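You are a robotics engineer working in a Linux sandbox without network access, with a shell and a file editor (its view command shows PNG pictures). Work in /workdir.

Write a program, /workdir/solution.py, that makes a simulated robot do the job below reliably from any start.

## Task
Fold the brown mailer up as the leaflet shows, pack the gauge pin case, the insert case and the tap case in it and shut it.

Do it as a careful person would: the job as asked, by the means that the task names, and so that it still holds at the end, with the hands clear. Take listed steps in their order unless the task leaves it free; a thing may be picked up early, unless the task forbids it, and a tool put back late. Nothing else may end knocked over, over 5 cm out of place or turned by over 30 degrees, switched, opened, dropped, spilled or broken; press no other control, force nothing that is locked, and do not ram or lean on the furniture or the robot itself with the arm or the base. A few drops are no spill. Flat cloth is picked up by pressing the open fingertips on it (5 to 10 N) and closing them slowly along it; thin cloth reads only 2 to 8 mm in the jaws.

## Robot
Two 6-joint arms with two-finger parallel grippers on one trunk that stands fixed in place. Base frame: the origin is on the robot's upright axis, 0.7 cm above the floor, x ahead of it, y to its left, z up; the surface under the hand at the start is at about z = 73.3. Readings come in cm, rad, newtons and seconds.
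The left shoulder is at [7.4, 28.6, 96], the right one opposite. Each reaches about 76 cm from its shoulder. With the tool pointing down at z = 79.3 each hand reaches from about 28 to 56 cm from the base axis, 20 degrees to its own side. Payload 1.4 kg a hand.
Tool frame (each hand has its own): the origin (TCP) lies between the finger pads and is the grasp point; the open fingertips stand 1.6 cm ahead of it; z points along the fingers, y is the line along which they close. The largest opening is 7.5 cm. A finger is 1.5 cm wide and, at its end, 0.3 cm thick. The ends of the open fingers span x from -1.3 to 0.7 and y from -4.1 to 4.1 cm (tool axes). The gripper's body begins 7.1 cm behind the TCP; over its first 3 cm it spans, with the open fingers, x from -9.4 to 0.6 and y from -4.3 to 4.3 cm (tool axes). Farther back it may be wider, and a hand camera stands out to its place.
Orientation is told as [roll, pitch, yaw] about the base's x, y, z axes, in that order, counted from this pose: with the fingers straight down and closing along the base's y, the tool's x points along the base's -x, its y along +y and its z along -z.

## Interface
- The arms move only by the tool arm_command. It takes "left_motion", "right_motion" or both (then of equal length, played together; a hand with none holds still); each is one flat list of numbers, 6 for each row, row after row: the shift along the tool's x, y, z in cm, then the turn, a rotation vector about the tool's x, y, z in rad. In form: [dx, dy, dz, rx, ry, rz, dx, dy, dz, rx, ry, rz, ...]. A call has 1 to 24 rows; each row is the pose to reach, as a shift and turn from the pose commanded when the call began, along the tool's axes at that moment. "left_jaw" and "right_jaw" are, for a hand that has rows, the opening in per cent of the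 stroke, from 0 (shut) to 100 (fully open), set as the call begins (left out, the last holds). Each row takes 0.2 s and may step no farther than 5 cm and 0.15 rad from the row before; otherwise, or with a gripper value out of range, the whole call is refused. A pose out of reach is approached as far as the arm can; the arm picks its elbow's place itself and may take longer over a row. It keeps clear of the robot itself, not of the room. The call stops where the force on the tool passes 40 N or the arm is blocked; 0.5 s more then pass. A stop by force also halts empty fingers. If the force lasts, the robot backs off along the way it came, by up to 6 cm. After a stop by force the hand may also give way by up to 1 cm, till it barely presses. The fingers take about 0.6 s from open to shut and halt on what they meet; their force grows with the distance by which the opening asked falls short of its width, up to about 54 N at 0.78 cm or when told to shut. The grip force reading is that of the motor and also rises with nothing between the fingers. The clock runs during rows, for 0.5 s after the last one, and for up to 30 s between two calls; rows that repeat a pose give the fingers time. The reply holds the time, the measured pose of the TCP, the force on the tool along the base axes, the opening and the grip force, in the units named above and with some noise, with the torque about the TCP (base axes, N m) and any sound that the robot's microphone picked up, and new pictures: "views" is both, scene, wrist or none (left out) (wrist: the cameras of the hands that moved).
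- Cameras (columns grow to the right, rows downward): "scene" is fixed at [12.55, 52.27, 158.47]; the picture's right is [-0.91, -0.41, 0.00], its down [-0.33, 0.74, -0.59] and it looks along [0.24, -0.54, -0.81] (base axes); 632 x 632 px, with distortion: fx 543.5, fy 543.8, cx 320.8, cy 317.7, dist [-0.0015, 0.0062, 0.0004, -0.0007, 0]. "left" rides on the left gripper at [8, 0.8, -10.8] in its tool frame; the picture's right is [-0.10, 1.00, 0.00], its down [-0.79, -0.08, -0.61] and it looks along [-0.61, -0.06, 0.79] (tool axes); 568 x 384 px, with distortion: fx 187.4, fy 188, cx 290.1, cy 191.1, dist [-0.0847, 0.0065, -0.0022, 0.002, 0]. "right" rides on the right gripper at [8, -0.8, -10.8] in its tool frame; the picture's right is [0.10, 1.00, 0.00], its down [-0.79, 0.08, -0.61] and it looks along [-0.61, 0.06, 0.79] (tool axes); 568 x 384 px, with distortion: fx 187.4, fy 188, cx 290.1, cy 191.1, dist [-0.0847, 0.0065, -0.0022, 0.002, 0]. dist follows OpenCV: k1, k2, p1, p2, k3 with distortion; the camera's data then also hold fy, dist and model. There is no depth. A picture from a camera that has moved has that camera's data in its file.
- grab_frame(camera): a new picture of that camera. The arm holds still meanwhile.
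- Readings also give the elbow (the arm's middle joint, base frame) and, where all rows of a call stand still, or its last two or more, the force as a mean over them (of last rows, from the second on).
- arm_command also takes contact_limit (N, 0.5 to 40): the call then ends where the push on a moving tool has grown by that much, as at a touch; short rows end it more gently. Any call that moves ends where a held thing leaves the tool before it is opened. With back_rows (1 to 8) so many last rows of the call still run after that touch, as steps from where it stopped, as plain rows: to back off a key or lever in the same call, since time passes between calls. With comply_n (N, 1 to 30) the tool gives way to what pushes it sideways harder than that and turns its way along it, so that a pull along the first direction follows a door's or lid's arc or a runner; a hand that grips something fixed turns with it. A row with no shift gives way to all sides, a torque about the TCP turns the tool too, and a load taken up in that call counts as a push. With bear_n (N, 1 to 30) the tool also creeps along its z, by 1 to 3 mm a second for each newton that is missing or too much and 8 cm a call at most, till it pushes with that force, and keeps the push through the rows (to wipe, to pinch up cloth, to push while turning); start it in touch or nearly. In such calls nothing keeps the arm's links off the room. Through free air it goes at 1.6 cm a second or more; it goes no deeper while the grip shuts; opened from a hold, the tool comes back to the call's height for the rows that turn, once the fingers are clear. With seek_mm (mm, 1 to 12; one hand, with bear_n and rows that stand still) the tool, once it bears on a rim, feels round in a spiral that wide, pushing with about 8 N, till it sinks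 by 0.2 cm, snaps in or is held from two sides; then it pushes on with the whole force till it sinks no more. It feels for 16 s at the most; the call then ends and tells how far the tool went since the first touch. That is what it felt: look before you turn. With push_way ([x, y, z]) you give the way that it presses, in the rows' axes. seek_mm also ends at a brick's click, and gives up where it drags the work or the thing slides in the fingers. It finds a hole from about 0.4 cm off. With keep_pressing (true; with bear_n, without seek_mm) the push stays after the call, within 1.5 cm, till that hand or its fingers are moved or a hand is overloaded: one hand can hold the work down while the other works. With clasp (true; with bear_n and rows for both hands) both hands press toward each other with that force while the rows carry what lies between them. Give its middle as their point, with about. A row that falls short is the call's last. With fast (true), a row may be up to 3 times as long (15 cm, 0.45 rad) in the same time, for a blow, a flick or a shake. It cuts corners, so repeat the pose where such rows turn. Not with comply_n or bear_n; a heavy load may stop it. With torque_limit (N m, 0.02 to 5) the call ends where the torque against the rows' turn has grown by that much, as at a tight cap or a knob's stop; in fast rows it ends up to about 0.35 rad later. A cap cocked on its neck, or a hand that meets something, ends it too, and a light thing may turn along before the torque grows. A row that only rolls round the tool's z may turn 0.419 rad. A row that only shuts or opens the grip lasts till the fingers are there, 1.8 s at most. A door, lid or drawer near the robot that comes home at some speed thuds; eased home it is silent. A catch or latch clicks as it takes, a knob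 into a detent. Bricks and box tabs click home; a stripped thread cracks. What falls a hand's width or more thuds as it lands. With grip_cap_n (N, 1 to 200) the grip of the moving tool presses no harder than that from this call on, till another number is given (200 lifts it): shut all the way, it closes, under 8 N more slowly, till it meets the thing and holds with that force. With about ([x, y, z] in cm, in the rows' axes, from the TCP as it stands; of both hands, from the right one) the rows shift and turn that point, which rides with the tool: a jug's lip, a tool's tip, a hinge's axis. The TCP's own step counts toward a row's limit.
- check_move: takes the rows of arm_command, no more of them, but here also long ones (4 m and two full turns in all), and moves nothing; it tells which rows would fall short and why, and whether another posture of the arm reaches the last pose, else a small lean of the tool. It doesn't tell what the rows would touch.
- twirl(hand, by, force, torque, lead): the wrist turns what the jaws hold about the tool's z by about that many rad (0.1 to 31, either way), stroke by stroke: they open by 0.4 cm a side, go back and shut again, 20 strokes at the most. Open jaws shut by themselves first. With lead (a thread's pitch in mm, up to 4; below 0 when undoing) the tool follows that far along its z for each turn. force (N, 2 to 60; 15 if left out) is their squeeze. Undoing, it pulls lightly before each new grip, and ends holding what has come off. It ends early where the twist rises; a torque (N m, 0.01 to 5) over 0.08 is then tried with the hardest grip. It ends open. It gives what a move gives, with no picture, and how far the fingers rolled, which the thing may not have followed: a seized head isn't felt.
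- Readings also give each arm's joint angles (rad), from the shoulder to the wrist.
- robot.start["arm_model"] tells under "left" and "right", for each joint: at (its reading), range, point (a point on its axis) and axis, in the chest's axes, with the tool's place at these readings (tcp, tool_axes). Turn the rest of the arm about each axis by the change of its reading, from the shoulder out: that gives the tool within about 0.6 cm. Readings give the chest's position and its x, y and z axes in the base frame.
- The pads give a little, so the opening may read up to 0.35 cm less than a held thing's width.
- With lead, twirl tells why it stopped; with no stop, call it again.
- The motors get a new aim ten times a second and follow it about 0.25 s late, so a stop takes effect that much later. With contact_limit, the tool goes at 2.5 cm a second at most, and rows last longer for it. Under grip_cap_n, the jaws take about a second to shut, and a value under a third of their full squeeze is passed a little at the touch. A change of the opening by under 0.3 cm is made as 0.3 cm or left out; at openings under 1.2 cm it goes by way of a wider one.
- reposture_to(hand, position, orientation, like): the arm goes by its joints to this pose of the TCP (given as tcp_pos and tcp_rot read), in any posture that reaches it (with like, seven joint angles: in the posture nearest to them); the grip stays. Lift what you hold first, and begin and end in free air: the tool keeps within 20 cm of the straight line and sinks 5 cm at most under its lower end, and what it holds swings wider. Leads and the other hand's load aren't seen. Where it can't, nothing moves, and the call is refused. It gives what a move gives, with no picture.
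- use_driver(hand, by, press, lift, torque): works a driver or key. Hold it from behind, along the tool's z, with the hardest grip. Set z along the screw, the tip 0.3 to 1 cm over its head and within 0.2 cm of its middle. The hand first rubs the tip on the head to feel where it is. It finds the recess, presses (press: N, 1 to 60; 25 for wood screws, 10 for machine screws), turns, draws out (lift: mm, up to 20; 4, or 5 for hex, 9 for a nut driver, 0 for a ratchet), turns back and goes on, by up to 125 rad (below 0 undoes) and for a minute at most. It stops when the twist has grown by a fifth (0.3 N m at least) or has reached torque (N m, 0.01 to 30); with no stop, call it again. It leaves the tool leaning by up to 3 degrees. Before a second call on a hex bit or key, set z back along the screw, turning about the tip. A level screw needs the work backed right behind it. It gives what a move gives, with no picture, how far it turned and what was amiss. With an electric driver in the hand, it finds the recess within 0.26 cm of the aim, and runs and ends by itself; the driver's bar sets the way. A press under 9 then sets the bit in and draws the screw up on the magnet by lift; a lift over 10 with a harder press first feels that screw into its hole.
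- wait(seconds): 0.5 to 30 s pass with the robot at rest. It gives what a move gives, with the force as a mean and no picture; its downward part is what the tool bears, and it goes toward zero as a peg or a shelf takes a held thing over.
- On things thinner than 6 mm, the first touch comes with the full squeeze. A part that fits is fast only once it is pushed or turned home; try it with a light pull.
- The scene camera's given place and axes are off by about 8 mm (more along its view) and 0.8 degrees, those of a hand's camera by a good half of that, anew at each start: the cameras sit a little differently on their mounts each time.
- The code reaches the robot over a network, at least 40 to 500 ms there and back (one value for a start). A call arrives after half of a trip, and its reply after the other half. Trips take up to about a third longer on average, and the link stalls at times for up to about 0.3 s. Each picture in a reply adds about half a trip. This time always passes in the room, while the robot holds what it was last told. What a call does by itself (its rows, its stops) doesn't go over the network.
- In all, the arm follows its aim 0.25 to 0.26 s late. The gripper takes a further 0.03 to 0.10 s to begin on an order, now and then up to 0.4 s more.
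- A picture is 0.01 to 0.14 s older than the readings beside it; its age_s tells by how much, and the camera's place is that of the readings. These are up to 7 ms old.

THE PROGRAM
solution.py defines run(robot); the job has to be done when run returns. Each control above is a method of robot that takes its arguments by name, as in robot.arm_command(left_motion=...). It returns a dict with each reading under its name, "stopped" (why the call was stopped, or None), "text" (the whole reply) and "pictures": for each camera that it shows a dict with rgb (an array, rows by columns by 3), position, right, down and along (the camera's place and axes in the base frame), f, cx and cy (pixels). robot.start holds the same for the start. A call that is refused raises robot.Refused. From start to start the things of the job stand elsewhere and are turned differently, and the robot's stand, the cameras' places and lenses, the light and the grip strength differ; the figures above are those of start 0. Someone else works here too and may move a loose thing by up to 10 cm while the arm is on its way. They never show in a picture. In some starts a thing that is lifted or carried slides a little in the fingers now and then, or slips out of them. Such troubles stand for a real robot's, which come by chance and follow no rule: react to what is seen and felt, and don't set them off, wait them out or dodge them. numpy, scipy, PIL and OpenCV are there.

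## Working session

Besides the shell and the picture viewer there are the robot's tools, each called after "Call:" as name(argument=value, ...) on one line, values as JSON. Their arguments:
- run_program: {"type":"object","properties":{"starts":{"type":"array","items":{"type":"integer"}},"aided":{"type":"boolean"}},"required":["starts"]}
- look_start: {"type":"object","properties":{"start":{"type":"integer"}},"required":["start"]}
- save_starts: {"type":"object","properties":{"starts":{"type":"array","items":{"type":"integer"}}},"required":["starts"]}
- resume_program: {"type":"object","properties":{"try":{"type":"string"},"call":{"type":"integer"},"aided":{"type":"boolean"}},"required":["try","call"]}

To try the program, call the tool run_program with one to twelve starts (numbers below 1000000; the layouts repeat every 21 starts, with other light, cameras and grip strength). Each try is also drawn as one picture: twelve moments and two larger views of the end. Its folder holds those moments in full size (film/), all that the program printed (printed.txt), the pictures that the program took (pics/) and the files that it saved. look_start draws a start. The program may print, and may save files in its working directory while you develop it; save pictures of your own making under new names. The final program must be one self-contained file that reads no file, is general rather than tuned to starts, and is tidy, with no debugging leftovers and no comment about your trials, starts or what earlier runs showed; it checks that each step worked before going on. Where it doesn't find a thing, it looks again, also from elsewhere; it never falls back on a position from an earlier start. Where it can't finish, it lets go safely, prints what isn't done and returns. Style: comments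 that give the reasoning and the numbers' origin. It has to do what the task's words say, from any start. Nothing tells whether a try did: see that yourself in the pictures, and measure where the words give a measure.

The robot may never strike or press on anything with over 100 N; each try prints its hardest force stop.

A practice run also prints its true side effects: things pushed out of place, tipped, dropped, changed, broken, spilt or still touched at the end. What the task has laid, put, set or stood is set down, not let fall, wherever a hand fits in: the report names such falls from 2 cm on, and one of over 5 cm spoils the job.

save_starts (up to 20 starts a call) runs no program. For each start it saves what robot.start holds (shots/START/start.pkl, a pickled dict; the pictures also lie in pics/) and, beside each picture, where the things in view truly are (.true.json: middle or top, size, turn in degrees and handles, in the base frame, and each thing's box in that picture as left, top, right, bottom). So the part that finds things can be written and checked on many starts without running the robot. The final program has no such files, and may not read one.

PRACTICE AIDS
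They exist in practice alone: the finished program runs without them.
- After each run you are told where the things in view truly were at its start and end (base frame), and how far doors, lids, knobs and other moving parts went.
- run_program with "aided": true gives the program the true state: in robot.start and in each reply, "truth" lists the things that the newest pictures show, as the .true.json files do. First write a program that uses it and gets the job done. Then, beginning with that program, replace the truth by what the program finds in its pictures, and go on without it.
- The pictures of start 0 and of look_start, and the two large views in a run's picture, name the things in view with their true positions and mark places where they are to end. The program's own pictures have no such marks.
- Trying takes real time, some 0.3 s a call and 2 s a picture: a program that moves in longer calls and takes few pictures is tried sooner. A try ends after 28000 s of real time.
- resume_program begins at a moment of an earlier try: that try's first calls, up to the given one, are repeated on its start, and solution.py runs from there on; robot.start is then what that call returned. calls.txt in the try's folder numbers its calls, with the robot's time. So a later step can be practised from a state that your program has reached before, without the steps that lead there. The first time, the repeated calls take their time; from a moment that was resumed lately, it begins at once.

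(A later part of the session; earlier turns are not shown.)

Call:
run_program(starts=[219,220,221,222,223,224,225,226,227,228])

```text
start 219: the program ran to its end; ended at 1631 s after 863 calls; force stops 0; side effects: none; picture: runs/069_start219/film.png
truly, at the start (base frame, cm): brown mailer middle [35.7, -3.8, 73.9], turned -139.0 degrees; gauge pin case middle [27.0, -37.4, 74.6], turned -74.0 degrees; brown mailer inside top [36.0, -4.1, 74.1], turned -139.0 degrees; insert case middle [43.9, 30.7, 74.6], turned -101.0 degrees; tap case middle [43.0, -36.8, 74.6], turned 102.0 degrees; brown mailer front wall middle [30.3, 2.5, 73.9], turned to 0.0 degrees (shut 90.0, open 0.0); brown mailer right front ear middle [21.4, -5.4, 73.9], turned to -0.0 degrees (shut 90.0, open 0.0); brown mailer left front ear middle [39.4, 10.1, 73.9], turned to -0.0 degrees (shut 90.0, open 0.0); brown mailer right back ear middle [32.1, -17.7, 73.9], turned to 0.0 degrees (shut 90.0, open 0.0); brown mailer right lid wing middle [38.3, -23.4, 73.9], turned to 0.0 degrees (shut 90.0, open 0.0); brown mailer right outer wall middle [26.0, -12.1, 73.9], turned to -0.0 degrees (shut 90.0, open 0.0); brown mailer left outer wall middle [45.4, 4.5, 73.9], turned to -0.0 degrees (shut 90.0, open 0.0); brown mailer right inner wall middle [21.2, -16.3, 73.9], turned to 0.0 degrees (shut 90.0, open 0.0); brown mailer right wall top middle [23.6, -14.2, 73.9], turned to 0.0 degrees (shut 90.0, open 0.0); brown mailer left wall top middle [47.8, 6.6, 73.9], turned to 0.0 degrees (shut 90.0, open 0.0); brown mailer back wall middle [41.1, -10.1, 73.9], turned to -0.0 degrees (shut 90.0, open 0.0)
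truly, at the end (base frame, cm): brown mailer left wall top middle [31.6, 6.9, 79.8], turned to 83.7 degrees (shut 90.0, open 0.0); brown mailer right wall top middle [40.8, -9.8, 79.8], turned to 81.9 degrees (shut 90.0, open 0.0); brown mailer left lid wing middle [32.1, 6.2, 77.4], turned to 92.3 degrees (shut 90.0, open 0.0); brown mailer left outer wall middle [31.5, 7.2, 76.8], turned to 89.5 degrees (shut 90.0, open 0.0); brown mailer right lid wing middle [40.4, -8.9, 77.4], turned to 92.0 degrees (shut 90.0, open 0.0); brown mailer right outer wall middle [41.0, -10.1, 76.8], turned to 89.6 degrees (shut 90.0, open 0.0); brown mailer left inner wall middle [31.8, 6.6, 76.9], turned to 95.5 degrees (shut 90.0, open 0.0); brown mailer right inner wall middle [40.6, -9.4, 77.0], turned to 97.3 degrees (shut 90.0, open 0.0); brown mailer lid middle [36.3, -1.4, 79.5], turned to 91.3 degrees (shut 90.0, open 0.0); brown mailer front wall middle [31.5, -4.1, 76.8], turned to 89.2 degrees (shut 90.0, open 0.0); brown mailer back wall middle [40.9, 1.2, 76.8], turned to 91.2 degrees (shut 90.0, open 0.0); leaflet middle [75.6, -22.0, 87.0], turned -117.0 degrees
truly, parts that move: brown mailer front wall turns from 90 (shut) to 0 (open) degrees: 0 at the start, 0 to 152.9 on the way, 89.2 at the end; brown mailer right front ear turns from 90 (shut) to 0 (open) degrees: -0 at the start, -24.5 to 156 on the way, 89.5 at the end; brown mailer left front ear turns from 90 (shut) to 0 (open) degrees: -0 at the start, -46.3 to 155.2 on the way, 89.5 at the end; brown mailer right back ear turns from 90 (shut) to 0 (open) degrees: 0 at the start, -27.2 to 151.1 on the way, 89.5 at the end; brown mailer right lid wing turns from 90 (shut) to 0 (open) degrees: 0 at the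 start, -17.6 to 157.5 on the way, 92 at the end; brown mailer right outer wall turns from 90 (shut) to 0 (open) degrees: -0 at the start, -0 to 90.4 on the way, 89.6 at the end; brown mailer left outer wall turns from 90 (shut) to 0 (open) degrees: -0 at the start, -0 to 90.4 on the way, 89.5 at the end; brown mailer right inner wall turns from 90 (shut) to 0 (open) degrees: 0 at the start, 0 to 101.9 on the way, 97.3 at the end
fold the left front ear: the right hand has missed the card
The mailer is packed and shut.

start 220: the program ran to its end; ended at 1537 s after 945 calls; force stops 0; side effects: none; picture: runs/069_start220/film.png
truly, at the start (base frame, cm): brown mailer middle [42.4, 4.8, 73.9], turned -71.0 degrees; gauge pin case middle [37.6, -19.7, 74.6], turned -54.0 degrees; brown mailer inside top [42.8, 4.9, 74.1], turned -71.0 degrees; insert case middle [48.9, 45.2, 74.6], turned 170.0 degrees; tap case middle [56.7, -22.7, 74.6], turned -79.0 degrees; brown mailer left front ear middle [30.9, 13.4, 73.9], turned to -0.0 degrees (shut 90.0, open 0.0); brown mailer right front ear middle [38.5, -9.1, 73.9], turned to -0.0 degrees (shut 90.0, open 0.0); brown mailer left outer wall middle [38.3, 16.9, 73.9], turned to -0.0 degrees (shut 90.0, open 0.0); brown mailer left wall top middle [37.2, 19.9, 73.9], turned to 0.0 degrees (shut 90.0, open 0.0); brown mailer left inner wall middle [36.2, 22.9, 73.9], turned to 0.0 degrees (shut 90.0, open 0.0); brown mailer front wall middle [34.6, 2.1, 73.9], turned to 0.0 degrees (shut 90.0, open 0.0); brown mailer right outer wall middle [46.5, -7.3, 73.9], turned to -0.0 degrees (shut 90.0, open 0.0); brown mailer right wall top middle [47.6, -10.3, 73.9], turned to 0.0 degrees (shut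 90.0, open 0.0); brown mailer left back ear middle [46.3, 18.7, 73.9], turned to 0.0 degrees (shut 90.0, open 0.0); brown mailer right inner wall middle [48.6, -13.3, 73.9], turned to 0.0 degrees (shut 90.0, open 0.0); brown mailer back wall middle [50.3, 7.5, 73.9], turned to -0.0 degrees (shut 90.0, open 0.0)
truly, at the end (base frame, cm): brown mailer left wall top middle [34.9, 14.8, 79.8], turned to 82.7 degrees (shut 90.0, open 0.0); brown mailer left lid wing middle [35.4, 14.3, 77.4], turned to 89.0 degrees (shut 90.0, open 0.0); brown mailer left inner wall middle [35.1, 14.5, 77.0], turned to 96.5 degrees (shut 90.0, open 0.0); brown mailer left outer wall middle [34.7, 15.1, 76.9], turned to 89.6 degrees (shut 90.0, open 0.0); brown mailer lid middle [40.7, 7.4, 79.5], turned to 91.3 degrees (shut 90.0, open 0.0); brown mailer back wall middle [44.9, 10.6, 76.9], turned to 91.2 degrees (shut 90.0, open 0.0); brown mailer front wall middle [36.4, 4.0, 76.8], turned to 89.2 degrees (shut 90.0, open 0.0); brown mailer right wall top middle [46.6, -0.2, 79.8], turned to 88.8 degrees (shut 90.0, open 0.0); brown mailer right inner wall middle [46.3, 0.1, 76.9], turned to 90.5 degrees (shut 90.0, open 0.0); brown mailer right outer wall middle [46.8, -0.4, 76.9], turned to 89.5 degrees (shut 90.0, open 0.0)
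truly, parts that move: brown mailer left front ear turns from 90 (shut) to 0 (open) degrees: -0 at the start, -38.6 to 150.7 on the way, 89.5 at the end; brown mailer right front ear turns from 90 (shut) to 0 (open) degrees: -0 at the start, -38.6 to 155.1 on the way, 89.5 at the end; brown mailer left outer wall turns from 90 (shut) to 0 (open) degrees: -0 at the start, -0 to 90.5 on the way, 89.6 at the end; brown mailer left wall top turns from 90 (shut) to 0 (open) degrees: 0 at the start, 0 to 99.3 on the way, 82.7 at the end; brown mailer left inner wall turns from 90 (shut) to 0 (open) degrees: 0 at the start, 0 to 98.5 on the way, 96.5 at the end; brown mailer front wall turns from 90 (shut) to 0 (open) degrees: 0 at the start, 0 to 150.9 on the way, 89.2 at the end; brown mailer right outer wall turns from 90 (shut) to 0 (open) degrees: -0 at the start, -0.1 to 90.5 on the way, 89.5 at the end; brown mailer right wall top turns from 90 (shut) to 0 (open) degrees: 0 at the start, -0.1 to 99.2 on the way, 88.8 at the end
The mailer is packed and shut.

start 221: the program ran to its end; ended at 1814 s after 1054 calls; force stops 0; side effects: none; picture: runs/069_start221/film.png
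truly, at the start (base frame, cm): brown mailer middle [47.9, 13.6, 75.1], turned 150.0 degrees; gauge pin case middle [54.0, -28.4, 75.8], turned -70.0 degrees; brown mailer inside top [47.7, 13.3, 75.2], turned 150.0 degrees; insert case middle [52.8, 32.0, 75.7], turned -22.0 degrees; tap case middle [68.4, -26.4, 75.7], turned -64.0 degrees; brown mailer right outer wall middle [36.9, 20.1, 75.1], turned to -0.0 degrees (shut 90.0, open 0.0); brown mailer right wall top middle [34.1, 21.7, 75.1], turned to 0.0 degrees (shut 90.0, open 0.0); brown mailer right back ear middle [33.6, 12.6, 75.1], turned to 0.0 degrees (shut 90.0, open 0.0); brown mailer right inner wall middle [31.4, 23.3, 75.1], turned to 0.0 degrees (shut 90.0, open 0.0); brown mailer right front ear middle [41.8, 26.7, 75.1], turned to -0.0 degrees (shut 90.0, open 0.0); brown mailer right lid wing middle [30.2, 4.9, 75.1], turned to 0.0 degrees (shut 90.0, open 0.0); brown mailer back wall middle [43.7, 6.5, 75.1], turned to -0.0 degrees (shut 90.0, open 0.0); brown mailer front wall middle [52.1, 20.8, 75.1], turned to 0.0 degrees (shut 90.0, open 0.0); brown mailer lid middle [39.6, -0.5, 75.1], turned to -0.0 degrees (shut 90.0, open 0.0); brown mailer tuck flap middle [35.7, -7.2, 75.1], turned to -0.0 degrees (shut 90.0, open 0.0); brown mailer left back ear middle [54.0, 0.6, 75.1], turned to 0.0 degrees (shut 90.0, open 0.0)
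truly, at the end (base frame, cm): brown mailer right wall top middle [40.3, -16.0, 80.9], turned to 85.1 degrees (shut 90.0, open 0.0); brown mailer right lid wing middle [41.0, -15.7, 78.5], turned to 89.7 degrees (shut 90.0, open 0.0); brown mailer right outer wall middle [40.0, -16.2, 78.0], turned to 89.5 degrees (shut 90.0, open 0.0); brown mailer lid middle [48.5, -11.2, 80.6], turned to 91.4 degrees (shut 90.0, open 0.0); brown mailer back wall middle [51.2, -15.8, 78.0], turned to 91.1 degrees (shut 90.0, open 0.0); brown mailer front wall middle [45.7, -6.5, 78.0], turned to 89.3 degrees (shut 90.0, open 0.0); brown mailer left wall top middle [56.7, -6.3, 80.9], turned to 87.8 degrees (shut 90.0, open 0.0); brown mailer left inner wall middle [56.3, -6.5, 78.1], turned to 91.4 degrees (shut 90.0, open 0.0); brown mailer left outer wall middle [56.9, -6.2, 78.0], turned to 89.5 degrees (shut 90.0, open 0.0)
truly, parts that move: brown mailer right outer wall turns from 90 (shut) to 0 (open) degrees: -0 at the start, -0 to 90.5 on the way, 89.5 at the end; brown mailer right wall top turns from 90 (shut) to 0 (open) degrees: 0 at the start, 0 to 99 on the way, 85.1 at the end; brown mailer right back ear turns from 90 (shut) to 0 (open) degrees: 0 at the start, -26.5 to 156.7 on the way, 89.5 at the end; brown mailer right inner wall turns from 90 (shut) to 0 (open) degrees: 0 at the start, 0 to 97.7 on the way, 94.1 at the end; brown mailer right front ear turns from 90 (shut) to 0 (open) degrees: -0 at the start, -51.9 to 156 on the way, 89.5 at the end; brown mailer right lid wing turns from 90 (shut) to 0 (open) degrees: 0 at the start, -17.6 to 156.7 on the way, 89.7 at the end; brown mailer back wall turns from 90 (shut) to 0 (open) degrees: -0 at the start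, -0.1 to 147.9 on the way, 91.1 at the end; brown mailer front wall turns from 90 (shut) to 0 (open) degrees: 0 at the start, 0 to 154.4 on the way, 89.3 at the end
pack the gauge pin case: the right hand was stopped on its way
The mailer is packed and shut.

start 222: the program ran to its end; ended at 1442 s after 854 calls; force stops 0; side effects: none; picture: runs/069_start222/film.png
truly, at the start (base frame, cm): brown mailer middle [45.6, 0.8, 74.2], turned -14.0 degrees; gauge pin case middle [36.5, -23.0, 74.9], turned 122.0 degrees; brown mailer inside top [45.7, 1.2, 74.3], turned -14.0 degrees; insert case middle [35.8, 40.5, 74.8], turned -132.0 degrees; tap case middle [28.6, -14.3, 74.8], turned -86.0 degrees; brown mailer left lid wing middle [39.2, 19.5, 74.2], turned to 0.0 degrees (shut 90.0, open 0.0); brown mailer left back ear middle [36.1, 11.6, 74.2], turned to 0.0 degrees (shut 90.0, open 0.0); brown mailer left front ear middle [32.1, -4.2, 74.2], turned to -0.0 degrees (shut 90.0, open 0.0); brown mailer front wall middle [43.5, -7.2, 74.2], turned to 0.0 degrees (shut 90.0, open 0.0); brown mailer left wall top middle [30.1, 4.7, 74.2], turned to 0.0 degrees (shut 90.0, open 0.0); brown mailer left outer wall middle [33.2, 3.9, 74.2], turned to -0.0 degrees (shut 90.0, open 0.0); brown mailer lid middle [49.6, 16.7, 74.2], turned to -0.0 degrees (shut 90.0, open 0.0); brown mailer left inner wall middle [27.0, 5.5, 74.2], turned to 0.0 degrees (shut 90.0, open 0.0); brown mailer back wall middle [47.6, 8.9, 74.2], turned to -0.0 degrees (shut 90.0, open 0.0); brown mailer tuck flap middle [51.6, 24.3, 74.2], turned to -0.0 degrees (shut 90.0, open 0.0); brown mailer right front ear middle [55.1, -10.0, 74.2], turned to -0.0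 degrees (shut 90.0, open 0.0)
truly, at the end (base frame, cm): brown mailer right wall top middle [36.6, -17.6, 80.0], turned to 88.7 degrees (shut 90.0, open 0.0); brown mailer right lid wing middle [36.6, -16.8, 77.6], turned to 88.9 degrees (shut 90.0, open 0.0); brown mailer right outer wall middle [36.6, -17.9, 77.1], turned to 89.5 degrees (shut 90.0, open 0.0); brown mailer lid middle [36.0, -8.1, 79.8], turned to 91.4 degrees (shut 90.0, open 0.0); brown mailer front wall middle [30.5, -8.4, 77.1], turned to 89.3 degrees (shut 90.0, open 0.0); brown mailer tuck flap middle [30.8, -8.4, 77.0], turned to 88.2 degrees (shut 90.0, open 0.0); brown mailer back wall middle [41.3, -7.7, 77.1], turned to 91.1 degrees (shut 90.0, open 0.0); brown mailer left wall top middle [35.3, 1.4, 80.0], turned to 85.6 degrees (shut 90.0, open 0.0); brown mailer left outer wall middle [35.2, 1.8, 77.1], turned to 89.5 degrees (shut 90.0, open 0.0); brown mailer left inner wall middle [35.3, 1.1, 77.2], turned to 93.7 degrees (shut 90.0, open 0.0)
truly, parts that move: brown mailer left lid wing turns from 90 (shut) to 0 (open) degrees: 0 at the start, -18.4 to 157.2 on the way, 91.3 at the end; brown mailer left back ear turns from 90 (shut) to 0 (open) degrees: 0 at the start, -27.3 to 153.1 on the way, 89.5 at the end; brown mailer left front ear turns from 90 (shut) to 0 (open) degrees: -0 at the start, -47.8 to 147 on the way, 89.5 at the end; brown mailer front wall turns from 90 (shut) to 0 (open) degrees: 0 at the start, 0 to 153.3 on the way, 89.3 at the end; brown mailer left wall top turns from 90 (shut) to 0 (open) degrees: 0 at the start, 0 to 99.1 on the way, 85.6 at the end; brown mailer left outer wall turns from 90 (shut) to 0 (open) degrees: -0 at the start, -0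 to 90.5 on the way, 89.5 at the end; brown mailer lid turns from 90 (shut) to 0 (open) degrees: -0 at the start, -37.3 to 91.4 on the way, 91.4 at the end; brown mailer left inner wall turns from 90 (shut) to 0 (open) degrees: 0 at the start, 0 to 96 on the way, 93.7 at the end
The mailer is packed and shut.

start 223: the program ran to its end; ended at 1753 s after 1039 calls; force stops 1, the hardest at 40 N; side effects: none; picture: runs/069_start223/film.png
truly, at the start (base frame, cm): brown mailer middle [26.9, -3.8, 73.8], turned -104.0 degrees; gauge pin case middle [28.2, -38.1, 74.5], turned -34.0 degrees; brown mailer inside top [27.2, -3.9, 73.9], turned -104.0 degrees; insert case middle [31.1, 24.7, 74.4], turned 56.0 degrees; tap case middle [40.4, -43.2, 74.4], turned -41.0 degrees; brown mailer left outer wall middle [29.9, 8.5, 73.8], turned to -0.0 degrees (shut 90.0, open 0.0); brown mailer front wall middle [18.8, -1.8, 73.8], turned to 0.0 degrees (shut 90.0, open 0.0); brown mailer left front ear middle [21.8, 9.6, 73.8], turned to -0.0 degrees (shut 90.0, open 0.0); brown mailer left wall top middle [30.7, 11.7, 73.8], turned to 0.0 degrees (shut 90.0, open 0.0); brown mailer back wall middle [34.9, -5.8, 73.8], turned to -0.0 degrees (shut 90.0, open 0.0); brown mailer left back ear middle [37.6, 5.7, 73.8], turned to 0.0 degrees (shut 90.0, open 0.0); brown mailer left inner wall middle [31.5, 14.8, 73.8], turned to 0.0 degrees (shut 90.0, open 0.0); brown mailer right inner wall middle [22.2, -22.4, 73.8], turned to 0.0 degrees (shut 90.0, open 0.0); brown mailer right wall top middle [23.0, -19.4, 73.8], turned to 0.0 degrees (shut 90.0, open 0.0); brown mailer right back ear middle [31.9, -17.3, 73.8], turned to 0.0 degrees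 (shut 90.0, open 0.0); brown mailer right outer wall middle [23.8, -16.2, 73.8], turned to -0.0 degrees (shut 90.0, open 0.0)
truly, at the end (base frame, cm): brown mailer left wall top middle [33.1, 8.6, 79.6], turned to 88.8 degrees (shut 90.0, open 0.0); brown mailer right wall top middle [43.1, -7.6, 79.6], turned to 88.6 degrees (shut 90.0, open 0.0); brown mailer left lid wing middle [33.7, 7.8, 77.2], turned to 92.5 degrees (shut 90.0, open 0.0); brown mailer left outer wall middle [32.9, 8.9, 76.7], turned to 89.5 degrees (shut 90.0, open 0.0); brown mailer right lid wing middle [42.8, -6.9, 77.2], turned to 89.2 degrees (shut 90.0, open 0.0); brown mailer right outer wall middle [43.3, -7.9, 76.7], turned to 89.5 degrees (shut 90.0, open 0.0); brown mailer left inner wall middle [33.3, 8.3, 76.7], turned to 90.5 degrees (shut 90.0, open 0.0); brown mailer right inner wall middle [42.9, -7.3, 76.7], turned to 90.7 degrees (shut 90.0, open 0.0); brown mailer lid middle [38.2, 0.5, 79.3], turned to 91.5 degrees (shut 90.0, open 0.0); brown mailer front wall middle [33.5, -2.4, 76.6], turned to 89.4 degrees (shut 90.0, open 0.0); brown mailer back wall middle [42.7, 3.3, 76.7], turned to 91.0 degrees (shut 90.0, open 0.0); leaflet middle [76.3, -8.3, 86.9], turned -74.0 degrees
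truly, parts that move: brown mailer left outer wall turns from 90 (shut) to 0 (open) degrees: -0 at the start, -0 to 90.4 on the way, 89.5 at the end; brown mailer front wall turns from 90 (shut) to 0 (open) degrees: 0 at the start, 0 to 151.7 on the way, 89.4 at the end; brown mailer left front ear turns from 90 (shut) to 0 (open) degrees: -0 at the start, -42 to 145.4 on the way, 89.5 at the end; brown mailer left wall top turns from 90 (shut) to 0 (open) degrees: 0 at the start, -0.7 to 99.2 on the way, 88.8 at the end; brown mailer back wall turns from 90 (shut) to 0 (open) degrees: -0 at the start, -0.2 to 149.8 on the way, 91 at the end; brown mailer left back ear turns from 90 (shut) to 0 (open) degrees: 0 at the start, -39.9 to 148.6 on the way, 89.5 at the end; brown mailer left inner wall turns from 90 (shut) to 0 (open) degrees: 0 at the start, -0.5 to 92.7 on the way, 90.5 at the end; brown mailer right inner wall turns from 90 (shut) to 0 (open) degrees: 0 at the start, 0 to 92.6 on the way, 90.7 at the end
pry the front wall up: the right hand was stopped
fold the front wall: the right hand has missed the card
fold the front wall: the right hand has missed the card
fold the front wall: the right hand has missed the card
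The mailer is packed and shut.

start 224: the program ran to its end; ended at 1401 s after 864 calls; force stops 0; side effects: none; picture: runs/069_start224/film.png
truly, at the start (base frame, cm): brown mailer middle [46.9, -3.1, 73.8], turned -109.0 degrees; gauge pin case middle [39.8, -37.7, 74.5], turned 148.0 degrees; brown mailer inside top [47.3, -3.3, 73.9], turned -109.0 degrees; insert case middle [55.3, 27.9, 74.4], turned -166.0 degrees; tap case middle [50.8, -49.3, 74.4], turned 100.0 degrees; brown mailer right inner wall middle [40.6, -21.2, 73.8], turned to 0.0 degrees (shut 90.0, open 0.0); brown mailer right wall top middle [41.6, -18.2, 73.8], turned to 0.0 degrees (shut 90.0, open 0.0); brown mailer right outer wall middle [42.7, -15.2, 73.8], turned to -0.0 degrees (shut 90.0, open 0.0); brown mailer right front ear middle [35.3, -11.6, 73.8], turned to -0.0 degrees (shut 90.0, open 0.0); brown mailer right back ear middle [50.7, -17.0, 73.8], turned to 0.0 degrees (shut 90.0, open 0.0); brown mailer right lid wing middle [58.9, -18.8, 73.8], turned to 0.0 degrees (shut 90.0, open 0.0); brown mailer front wall middle [39.1, -0.4, 73.8], turned to 0.0 degrees (shut 90.0, open 0.0); brown mailer back wall middle [54.8, -5.9, 73.8], turned to -0.0 degrees (shut 90.0, open 0.0); brown mailer lid middle [62.4, -8.5, 73.8], turned to -0.0 degrees (shut 90.0, open 0.0); brown mailer left inner wall middle [53.2, 15.0, 73.8], turned to 0.0 degrees (shut 90.0, open 0.0); brown mailer left front ear middle [43.1, 10.8, 73.8], turned to -0.0 degrees (shut 90.0, open 0.0)
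truly, at the end (base frame, cm): brown mailer right wall top middle [37.1, -23.3, 79.6], turned to 85.4 degrees (shut 90.0, open 0.0); brown mailer lid middle [43.3, -16.1, 79.3], turned to 91.4 degrees (shut 90.0, open 0.0); brown mailer right lid wing middle [37.7, -22.8, 77.2], turned to 89.0 degrees (shut 90.0, open 0.0); brown mailer right inner wall middle [37.4, -23.0, 76.8], turned to 93.8 degrees (shut 90.0, open 0.0); brown mailer right outer wall middle [36.9, -23.6, 76.7], turned to 89.5 degrees (shut 90.0, open 0.0); brown mailer front wall middle [39.2, -12.6, 76.6], turned to 89.3 degrees (shut 90.0, open 0.0); brown mailer back wall middle [47.4, -19.6, 76.7], turned to 91.1 degrees (shut 90.0, open 0.0); brown mailer left wall top middle [49.5, -8.8, 79.6], turned to 86.8 degrees (shut 90.0, open 0.0); brown mailer left inner wall middle [49.2, -9.1, 76.8], turned to 92.5 degrees (shut 90.0, open 0.0); brown mailer left outer wall middle [49.7, -8.6, 76.7], turned to 89.5 degrees (shut 90.0, open 0.0)
truly, parts that move: brown mailer right inner wall turns from 90 (shut) to 0 (open) degrees: 0 at the start, 0 to 108.9 on the way, 93.8 at the end; brown mailer right wall top turns from 90 (shut) to 0 (open) degrees: 0 at the start, 0 to 99.4 on the way, 85.4 at the end; brown mailer right outer wall turns from 90 (shut) to 0 (open) degrees: -0 at the start, -0 to 90.4 on the way, 89.5 at the end; brown mailer right front ear turns from 90 (shut) to 0 (open) degrees: -0 at the start, -42 to 150.7 on the way, 89.5 at the end; brown mailer right back ear turns from 90 (shut) to 0 (open) degrees: 0 at the start, -41.3 to 148.5 on the way, 89.5 at the end; brown mailer right lid wing turns from 90 (shut) to 0 (open) degrees: 0 at the start, -35.7 to 156.8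 on the way, 89 at the end; brown mailer front wall turns from 90 (shut) to 0 (open) degrees: 0 at the start, 0 to 151.7 on the way, 89.3 at the end; brown mailer back wall turns from 90 (shut) to 0 (open) degrees: -0 at the start, -1.1 to 150.6 on the way, 91.1 at the end
The mailer is packed and shut.

start 225: the program ran to its end; ended at 1543 s after 902 calls; force stops 0; side effects: none; picture: runs/069_start225/film.png
truly, at the start (base frame, cm): brown mailer middle [40.2, 11.9, 74.5], turned -53.0 degrees; gauge pin case middle [44.2, -20.1, 75.2], turned -37.0 degrees; brown mailer inside top [40.5, 12.1, 74.6], turned -53.0 degrees; insert case middle [47.8, 54.9, 75.1], turned 158.0 degrees; tap case middle [48.0, -11.5, 75.1], turned -2.0 degrees; brown mailer front wall middle [33.6, 6.9, 74.5], turned to 0.0 degrees (shut 90.0, open 0.0); brown mailer right front ear middle [40.8, -2.5, 74.5], turned to -0.0 degrees (shut 90.0, open 0.0); brown mailer left outer wall middle [32.6, 22.1, 74.5], turned to -0.0 degrees (shut 90.0, open 0.0); brown mailer left wall top middle [30.6, 24.6, 74.5], turned to 0.0 degrees (shut 90.0, open 0.0); brown mailer left inner wall middle [28.7, 27.2, 74.5], turned to 0.0 degrees (shut 90.0, open 0.0); brown mailer left back ear middle [39.6, 26.2, 74.5], turned to 0.0 degrees (shut 90.0, open 0.0); brown mailer left front ear middle [26.6, 16.4, 74.5], turned to -0.0 degrees (shut 90.0, open 0.0); brown mailer back wall middle [46.9, 16.9, 74.5], turned to -0.0 degrees (shut 90.0, open 0.0); brown mailer right outer wall middle [47.9, 1.7, 74.5], turned to -0.0 degrees (shut 90.0, open 0.0); brown mailer left lid wing middle [46.9, 30.4, 74.5], turned to 0.0 degrees (shut 90.0, open 0.0); brown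 mailer right wall top middle [49.8, -0.9, 74.5], turned to 0.0 degrees (shut 90.0, open 0.0)
truly, at the end (base frame, cm): brown mailer right wall top middle [38.1, -17.4, 80.3], turned to 89.2 degrees (shut 90.0, open 0.0); brown mailer right lid wing middle [38.1, -16.5, 77.9], turned to 92.3 degrees (shut 90.0, open 0.0); brown mailer right outer wall middle [38.1, -17.8, 77.4], turned to 89.5 degrees (shut 90.0, open 0.0); brown mailer right inner wall middle [38.1, -17.1, 77.4], turned to 90.0 degrees (shut 90.0, open 0.0); brown mailer lid middle [37.2, -8.0, 80.0], turned to 91.4 degrees (shut 90.0, open 0.0); brown mailer front wall middle [31.8, -8.5, 77.4], turned to 89.4 degrees (shut 90.0, open 0.0); brown mailer left wall top middle [36.3, 1.5, 80.3], turned to 87.5 degrees (shut 90.0, open 0.0); brown mailer back wall middle [42.5, -7.4, 77.4], turned to 91.1 degrees (shut 90.0, open 0.0); brown mailer left outer wall middle [36.2, 1.9, 77.4], turned to 89.5 degrees (shut 90.0, open 0.0); brown mailer left inner wall middle [36.3, 1.1, 77.5], turned to 91.8 degrees (shut 90.0, open 0.0)
truly, parts that move: brown mailer front wall turns from 90 (shut) to 0 (open) degrees: 0 at the start, 0 to 150.8 on the way, 89.4 at the end; brown mailer right front ear turns from 90 (shut) to 0 (open) degrees: -0 at the start, -38.3 to 149.3 on the way, 89.5 at the end; brown mailer left outer wall turns from 90 (shut) to 0 (open) degrees: -0 at the start, -0 to 90.4 on the way, 89.5 at the end; brown mailer left wall top turns from 90 (shut) to 0 (open) degrees: 0 at the start, 0 to 99 on the way, 87.5 at the end; brown mailer left inner wall turns from 90 (shut) to 0 (open) degrees: 0 at the start, 0 to 94 on the way, 91.8 at the end; brown mailer left back ear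 turns from 90 (shut) to 0 (open) degrees: 0 at the start, -26.2 to 149.3 on the way, 89.5 at the end; brown mailer left front ear turns from 90 (shut) to 0 (open) degrees: -0 at the start, -38.3 to 147.4 on the way, 89.5 at the end; brown mailer back wall turns from 90 (shut) to 0 (open) degrees: -0 at the start, -0.1 to 147.5 on the way, 91.1 at the end
pack the tap case: the right hand was stopped
The mailer is packed and shut.

start 226: the program ran to its end; ended at 1486 s after 894 calls; force stops 0; side effects: none; picture: runs/069_start226/film.png
truly, at the start (base frame, cm): brown mailer middle [38.7, 11.0, 73.6], turned 24.0 degrees; gauge pin case middle [41.4, -38.1, 74.3], turned 131.0 degrees; brown mailer inside top [38.5, 11.4, 73.8], turned 24.0 degrees; insert case middle [34.1, 46.2, 74.3], turned 170.0 degrees; tap case middle [56.9, -16.7, 74.3], turned 12.0 degrees; brown mailer back wall middle [35.4, 18.6, 73.6], turned to -0.0 degrees (shut 90.0, open 0.0); brown mailer lid middle [32.1, 26.1, 73.6], turned to -0.0 degrees (shut 90.0, open 0.0); brown mailer left back ear middle [24.6, 13.8, 73.6], turned to 0.0 degrees (shut 90.0, open 0.0); brown mailer left lid wing middle [22.2, 21.8, 73.6], turned to 0.0 degrees (shut 90.0, open 0.0); brown mailer right back ear middle [46.3, 23.2, 73.6], turned to 0.0 degrees (shut 90.0, open 0.0); brown mailer right lid wing middle [42.0, 30.5, 73.6], turned to 0.0 degrees (shut 90.0, open 0.0); brown mailer tuck flap middle [29.0, 33.2, 73.6], turned to -0.0 degrees (shut 90.0, open 0.0); brown mailer left outer wall middle [27.0, 5.9, 73.6], turned to -0.0 degrees (shut 90.0, open 0.0); brown mailer right outer wall middle [50.4, 16.1, 73.6], turned to -0.0 degrees (shut 90.0, open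 0.0); brown mailer front wall middle [42.0, 3.4, 73.6], turned to 0.0 degrees (shut 90.0, open 0.0); brown mailer left wall top middle [24.0, 4.6, 73.6], turned to -0.0 degrees (shut 90.0, open 0.0)
truly, at the end (base frame, cm): brown mailer left wall top middle [34.3, 11.2, 79.4], turned to 87.2 degrees (shut 90.0, open 0.0); brown mailer left lid wing middle [34.7, 10.3, 77.1], turned to 92.8 degrees (shut 90.0, open 0.0); brown mailer left outer wall middle [34.2, 11.5, 76.5], turned to 89.5 degrees (shut 90.0, open 0.0); brown mailer left inner wall middle [34.5, 10.8, 76.6], turned to 92.1 degrees (shut 90.0, open 0.0); brown mailer right wall top middle [40.1, -7.0, 79.4], turned to 88.1 degrees (shut 90.0, open 0.0); brown mailer lid middle [37.2, 2.1, 79.2], turned to 91.3 degrees (shut 90.0, open 0.0); brown mailer right outer wall middle [40.2, -7.3, 76.5], turned to 89.5 degrees (shut 90.0, open 0.0); brown mailer right inner wall middle [39.9, -6.6, 76.6], turned to 91.2 degrees (shut 90.0, open 0.0); brown mailer back wall middle [42.3, 3.7, 76.5], turned to 91.2 degrees (shut 90.0, open 0.0); brown mailer tuck flap middle [32.3, 0.5, 76.4], turned to 88.2 degrees (shut 90.0, open 0.0); brown mailer front wall middle [32.0, 0.5, 76.5], turned to 89.2 degrees (shut 90.0, open 0.0)
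truly, parts that move: brown mailer back wall turns from 90 (shut) to 0 (open) degrees: -0 at the start, -0 to 147.8 on the way, 91.2 at the end; brown mailer lid turns from 90 (shut) to 0 (open) degrees: -0 at the start, -37 to 91.3 on the way, 91.3 at the end; brown mailer left back ear turns from 90 (shut) to 0 (open) degrees: 0 at the start, -27.2 to 152.6 on the way, 89.5 at the end; brown mailer left lid wing turns from 90 (shut) to 0 (open) degrees: 0 at the start, -20.8 to 157.9 on the way, 92.8 at the end; brown mailer right back ear turns from 90 (shut) to 0 (open) degrees: 0 at the start, -27.8 to 153.7 on the way, 89.5 at the end; brown mailer right lid wing turns from 90 (shut) to 0 (open) degrees: 0 at the start, 0 to 155.8 on the way, 90.7 at the end; brown mailer tuck flap turns from 90 (shut) to 0 (open) degrees: -0 at the start, -14.6 to 119.3 on the way, 88.2 at the end; brown mailer left outer wall turns from 90 (shut) to 0 (open) degrees: -0 at the start, -0 to 90.5 on the way, 89.5 at the end
The mailer is packed and shut.

start 227: the program ran to its end; ended at 1689 s after 944 calls; force stops 0; side effects: none; picture: runs/069_start227/film.png
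truly, at the start (base frame, cm): brown mailer middle [38.8, 23.7, 73.4], turned -129.0 degrees; gauge pin case middle [40.0, -12.1, 74.1], turned -105.0 degrees; brown mailer inside top [39.1, 23.4, 73.5], turned -129.0 degrees; insert case middle [34.5, 47.2, 74.0], turned 14.0 degrees; tap case middle [31.8, -28.4, 74.0], turned -100.0 degrees; brown mailer front wall middle [32.4, 28.9, 73.4], turned to 0.0 degrees (shut 90.0, open 0.0); brown mailer right front ear middle [24.9, 19.7, 73.4], turned to -0.0 degrees (shut 90.0, open 0.0); brown mailer right outer wall middle [30.7, 13.8, 73.4], turned to -0.0 degrees (shut 90.0, open 0.0); brown mailer left front ear middle [40.0, 38.0, 73.4], turned to -0.0 degrees (shut 90.0, open 0.0); brown mailer right wall top middle [28.6, 11.3, 73.4], turned to 0.0 degrees (shut 90.0, open 0.0); brown mailer right inner wall middle [26.6, 8.9, 73.4], turned to 0.0 degrees (shut 90.0, open 0.0); brown mailer left outer wall middle [46.8, 33.6, 73.4], turned to -0.0 degrees (shut 90.0, open 0.0); brown mailer back wall middle [45.2, 18.4, 73.4], turned to -0.0 degrees (shut 90.0, open 0.0); brown mailer right back ear middle [37.6, 9.3, 73.4], turned to 0.0 degrees (shut 90.0, open 0.0); brown mailer left wall top middle [48.9, 36.1, 73.4], turned to 0.0 degrees (shut 90.0, open 0.0); brown mailer left back ear middle [52.6, 27.7, 73.4], turned to 0.0 degrees (shut 90.0, open 0.0)
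truly, at the end (base frame, cm): brown mailer right wall top middle [33.4, -14.7, 79.2], turned to 85.3 degrees (shut 90.0, open 0.0); brown mailer right lid wing middle [34.0, -14.0, 76.8], turned to 92.0 degrees (shut 90.0, open 0.0); brown mailer right inner wall middle [33.7, -14.4, 76.4], turned to 94.0 degrees (shut 90.0, open 0.0); brown mailer right outer wall middle [33.2, -14.9, 76.3], turned to 89.5 degrees (shut 90.0, open 0.0); brown mailer lid middle [39.3, -7.2, 79.0], turned to 91.5 degrees (shut 90.0, open 0.0); brown mailer back wall middle [43.5, -10.5, 76.3], turned to 91.1 degrees (shut 90.0, open 0.0); brown mailer front wall middle [35.0, -3.8, 76.3], turned to 89.4 degrees (shut 90.0, open 0.0); brown mailer left wall top middle [45.1, 0.3, 79.2], turned to 87.4 degrees (shut 90.0, open 0.0); brown mailer left inner wall middle [44.9, 0.0, 76.4], turned to 91.9 degrees (shut 90.0, open 0.0); brown mailer left outer wall middle [45.4, 0.6, 76.3], turned to 89.5 degrees (shut 90.0, open 0.0)
truly, parts that move: brown mailer front wall turns from 90 (shut) to 0 (open) degrees: 0 at the start, 0 to 152.6 on the way, 89.4 at the end; brown mailer right front ear turns from 90 (shut) to 0 (open) degrees: -0 at the start, -45.2 to 157.8 on the way, 89.5 at the end; brown mailer right outer wall turns from 90 (shut) to 0 (open) degrees: -0 at the start, -0 to 90.5 on the way, 89.5 at the end; brown mailer left front ear turns from 90 (shut) to 0 (open) degrees: -0 at the start, -45.2 to 152.5 on the way, 89.5 at the end; brown mailer right wall top turns from 90 (shut) to 0 (open) degrees: 0 at the start, 0 to 99 on the way, 85.3 at the end; brown mailer right inner wall turns from 90 (shut) to 0 (open) degrees: 0 at the start, 0 to 96.5 on the way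, 94 at the end; brown mailer left outer wall turns from 90 (shut) to 0 (open) degrees: -0 at the start, -0 to 90.5 on the way, 89.5 at the end; brown mailer back wall turns from 90 (shut) to 0 (open) degrees: -0 at the start, -0 to 148.1 on the way, 91.1 at the end
fold the left front ear: the right hand has missed the card
fold the left front ear: the right hand has missed the card
fold the left front ear: the right hand has missed the card
pack the insert case: the left hand has missed the insert case
The mailer is packed and shut.

start 228: the program ran to its end; ended at 1593 s after 921 calls; force stops 0; side effects: none; picture: runs/069_start228/film.png
truly, at the start (base frame, cm): brown mailer middle [46.1, -0.8, 73.9], turned 3.0 degrees; gauge pin case middle [49.5, -36.2, 74.6], turned 54.0 degrees; brown mailer inside top [46.1, -0.4, 74.0], turned 3.0 degrees; insert case middle [40.2, 46.9, 74.5], turned 26.0 degrees; tap case middle [44.0, -21.7, 74.5], turned -62.0 degrees; brown mailer left front ear middle [34.7, -9.6, 73.9], turned to -0.0 degrees (shut 90.0, open 0.0); brown mailer left wall top middle [30.1, -1.7, 73.9], turned to -0.0 degrees (shut 90.0, open 0.0); brown mailer left outer wall middle [33.3, -1.5, 73.9], turned to -0.0 degrees (shut 90.0, open 0.0); brown mailer left inner wall middle [26.9, -1.9, 73.9], turned to -0.0 degrees (shut 90.0, open 0.0); brown mailer left lid wing middle [34.3, 15.1, 73.9], turned to 0.0 degrees (shut 90.0, open 0.0); brown mailer left back ear middle [33.8, 6.7, 73.9], turned to 0.0 degrees (shut 90.0, open 0.0); brown mailer front wall middle [46.6, -9.0, 73.9], turned to 0.0 degrees (shut 90.0, open 0.0); brown mailer lid middle [45.1, 15.7, 73.9], turned to -0.0 degrees (shut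 90.0, open 0.0); brown mailer back wall middle [45.6, 7.5, 73.9], turned to -0.0 degrees (shut 90.0, open 0.0); brown mailer tuck flap middle [44.7, 23.4, 73.9], turned to -0.0 degrees (shut 90.0, open 0.0); brown mailer right front ear middle [58.4, -8.2, 73.9], turned to -0.0 degrees (shut 90.0, open 0.0)
truly, at the end (base frame, cm): brown mailer right wall top middle [39.4, -20.4, 79.7], turned to 85.2 degrees (shut 90.0, open 0.0); brown mailer lid middle [39.8, -10.9, 79.4], turned to 91.3 degrees (shut 90.0, open 0.0); brown mailer right lid wing middle [39.5, -19.5, 77.3], turned to 91.1 degrees (shut 90.0, open 0.0); brown mailer right inner wall middle [39.4, -20.0, 76.9], turned to 94.0 degrees (shut 90.0, open 0.0); brown mailer right outer wall middle [39.4, -20.7, 76.8], turned to 89.5 degrees (shut 90.0, open 0.0); brown mailer front wall middle [34.3, -10.7, 76.8], turned to 89.2 degrees (shut 90.0, open 0.0); brown mailer back wall middle [45.1, -11.0, 76.8], turned to 91.2 degrees (shut 90.0, open 0.0); brown mailer left wall top middle [40.1, -1.3, 79.7], turned to 84.1 degrees (shut 90.0, open 0.0); brown mailer left inner wall middle [40.1, -1.7, 76.9], turned to 95.1 degrees (shut 90.0, open 0.0); brown mailer left outer wall middle [40.1, -1.0, 76.8], turned to 89.5 degrees (shut 90.0, open 0.0)
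truly, parts that move: brown mailer left front ear turns from 90 (shut) to 0 (open) degrees: -0 at the start, -47.1 to 152.6 on the way, 89.5 at the end; brown mailer left wall top turns from 90 (shut) to 0 (open) degrees: -0 at the start, -0.1 to 98.9 on the way, 84.1 at the end; brown mailer left outer wall turns from 90 (shut) to 0 (open) degrees: -0 at the start, -2 to 90.5 on the way, 89.5 at the end; brown mailer left inner wall turns from 90 (shut) to 0 (open) degrees: -0 at the start, -0 to 98 on the way, 95.1 at the end; brown mailer left lid wing turns from 90 (shut) to 0 (open) degrees: 0 at the start, -16.2 to 156.1 on the way, 90.9 at the end; brown mailer left back ear turns from 90 (shut) to 0 (open) degrees: 0 at the start, -26.9 to 141.8 on the way, 89.5 at the end; brown mailer front wall turns from 90 (shut) to 0 (open) degrees: 0 at the start, 0 to 153.1 on the way, 89.2 at the end; brown mailer lid turns from 90 (shut) to 0 (open) degrees: -0 at the start, -25.5 to 91.3 on the way, 91.3 at the end
pack the gauge pin case: the left hand was stopped on its way
pack the tap case: the right hand has missed the tap case
The mailer is packed and shut.
```

View /workdir/runs/069_start225/film.png

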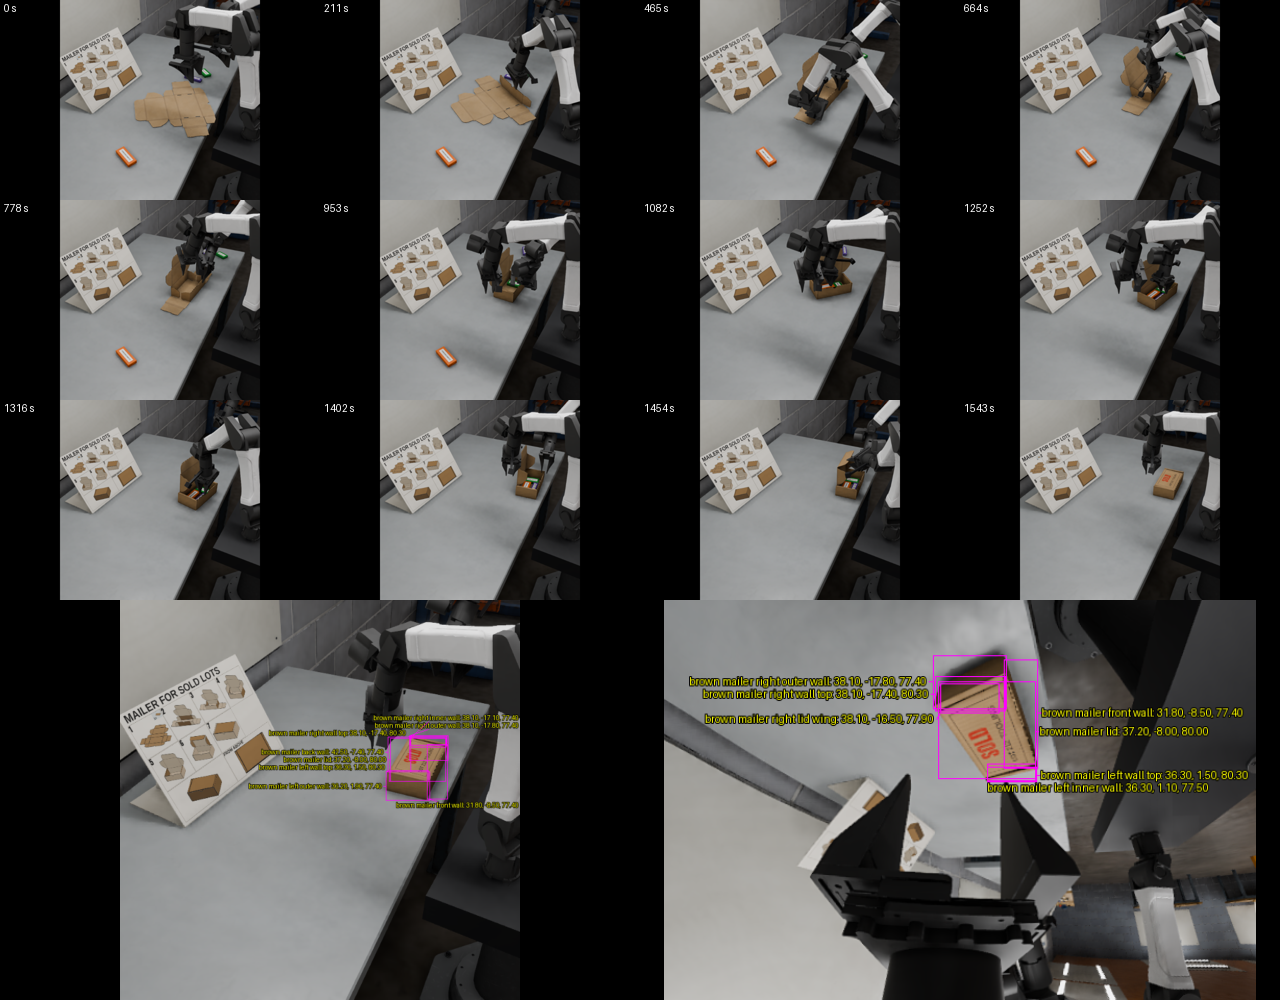

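```bash
cd /workdir; cp solution.py bak/final069.py; ls runs/069_start227; head -c 1500 runs/069_start227/calls.txt; echo; grep -n -i "stopp\|thud\|left the" runs/069_start22[158]/calls.txt | cut -c1-300
```

```text
calls.txt
film
film.png
pics
printed.txt
solution.py
1 4.0 s arm_command
2 8.2 s arm_command
3 8.4 s grab_frame
4 8.7 s grab_frame
5 9.1 s grab_frame
6 11.7 s arm_command
7 14.0 s arm_command
8 14.2 s grab_frame
9 14.5 s grab_frame
10 19.0 s arm_command
11 23.4 s arm_command
12 23.6 s grab_frame
13 23.9 s grab_frame
14 28.3 s arm_command
15 32.7 s arm_command
16 32.9 s grab_frame
17 33.2 s grab_frame
18 35.9 s arm_command
19 38.5 s arm_command
20 38.7 s grab_frame
21 39.0 s grab_frame
22 46.7 s arm_command
23 48.0 s arm_command
24 52.5 s arm_command
25 53.8 s arm_command
26 54.0 s grab_frame
27 54.3 s grab_frame
28 54.6 s grab_frame
29 60.3 s arm_command
30 62.2 s arm_command
31 62.4 s grab_frame
32 62.7 s grab_frame
33 63.0 s grab_frame
34 64.6 s arm_command
35 68.9 s arm_command
36 70.3 s arm_command
37 74.4 s arm_command
38 75.7 s arm_command
39 76.8 s arm_command
40 77.0 s grab_frame
41 77.3 s grab_frame
42 77.6 s grab_frame
43 78.7 s arm_command
44 81.2 s arm_command
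45 87.5 s arm_command
46 88.6 s arm_command
47 89.5 s arm_command
48 91.1 s arm_command
49 93.3 s arm_command
50 94.4 s arm_command
51 95.8 s arm_command
52 96.9 s arm_command
53 98.2 s arm_command
54 113.8 s wait
55 115.7 s arm_command
56 117.0 s arm_command
57 117.2 s grab_frame
58 117.5 s grab_frame
59 117.8 s grab_frame
60 119.8 s arm_command
61 125.3 s arm_command
62 127.8 s arm_command
63 129.1 s arm_command
64 129.3 s grab_frame
65 129.6 s grab_frame
66 129.9 s grab_frame
67 130.9 s arm_command
68 132.1 s arm_command
69 134.0 s arm_command
70 135.7 s ar
```

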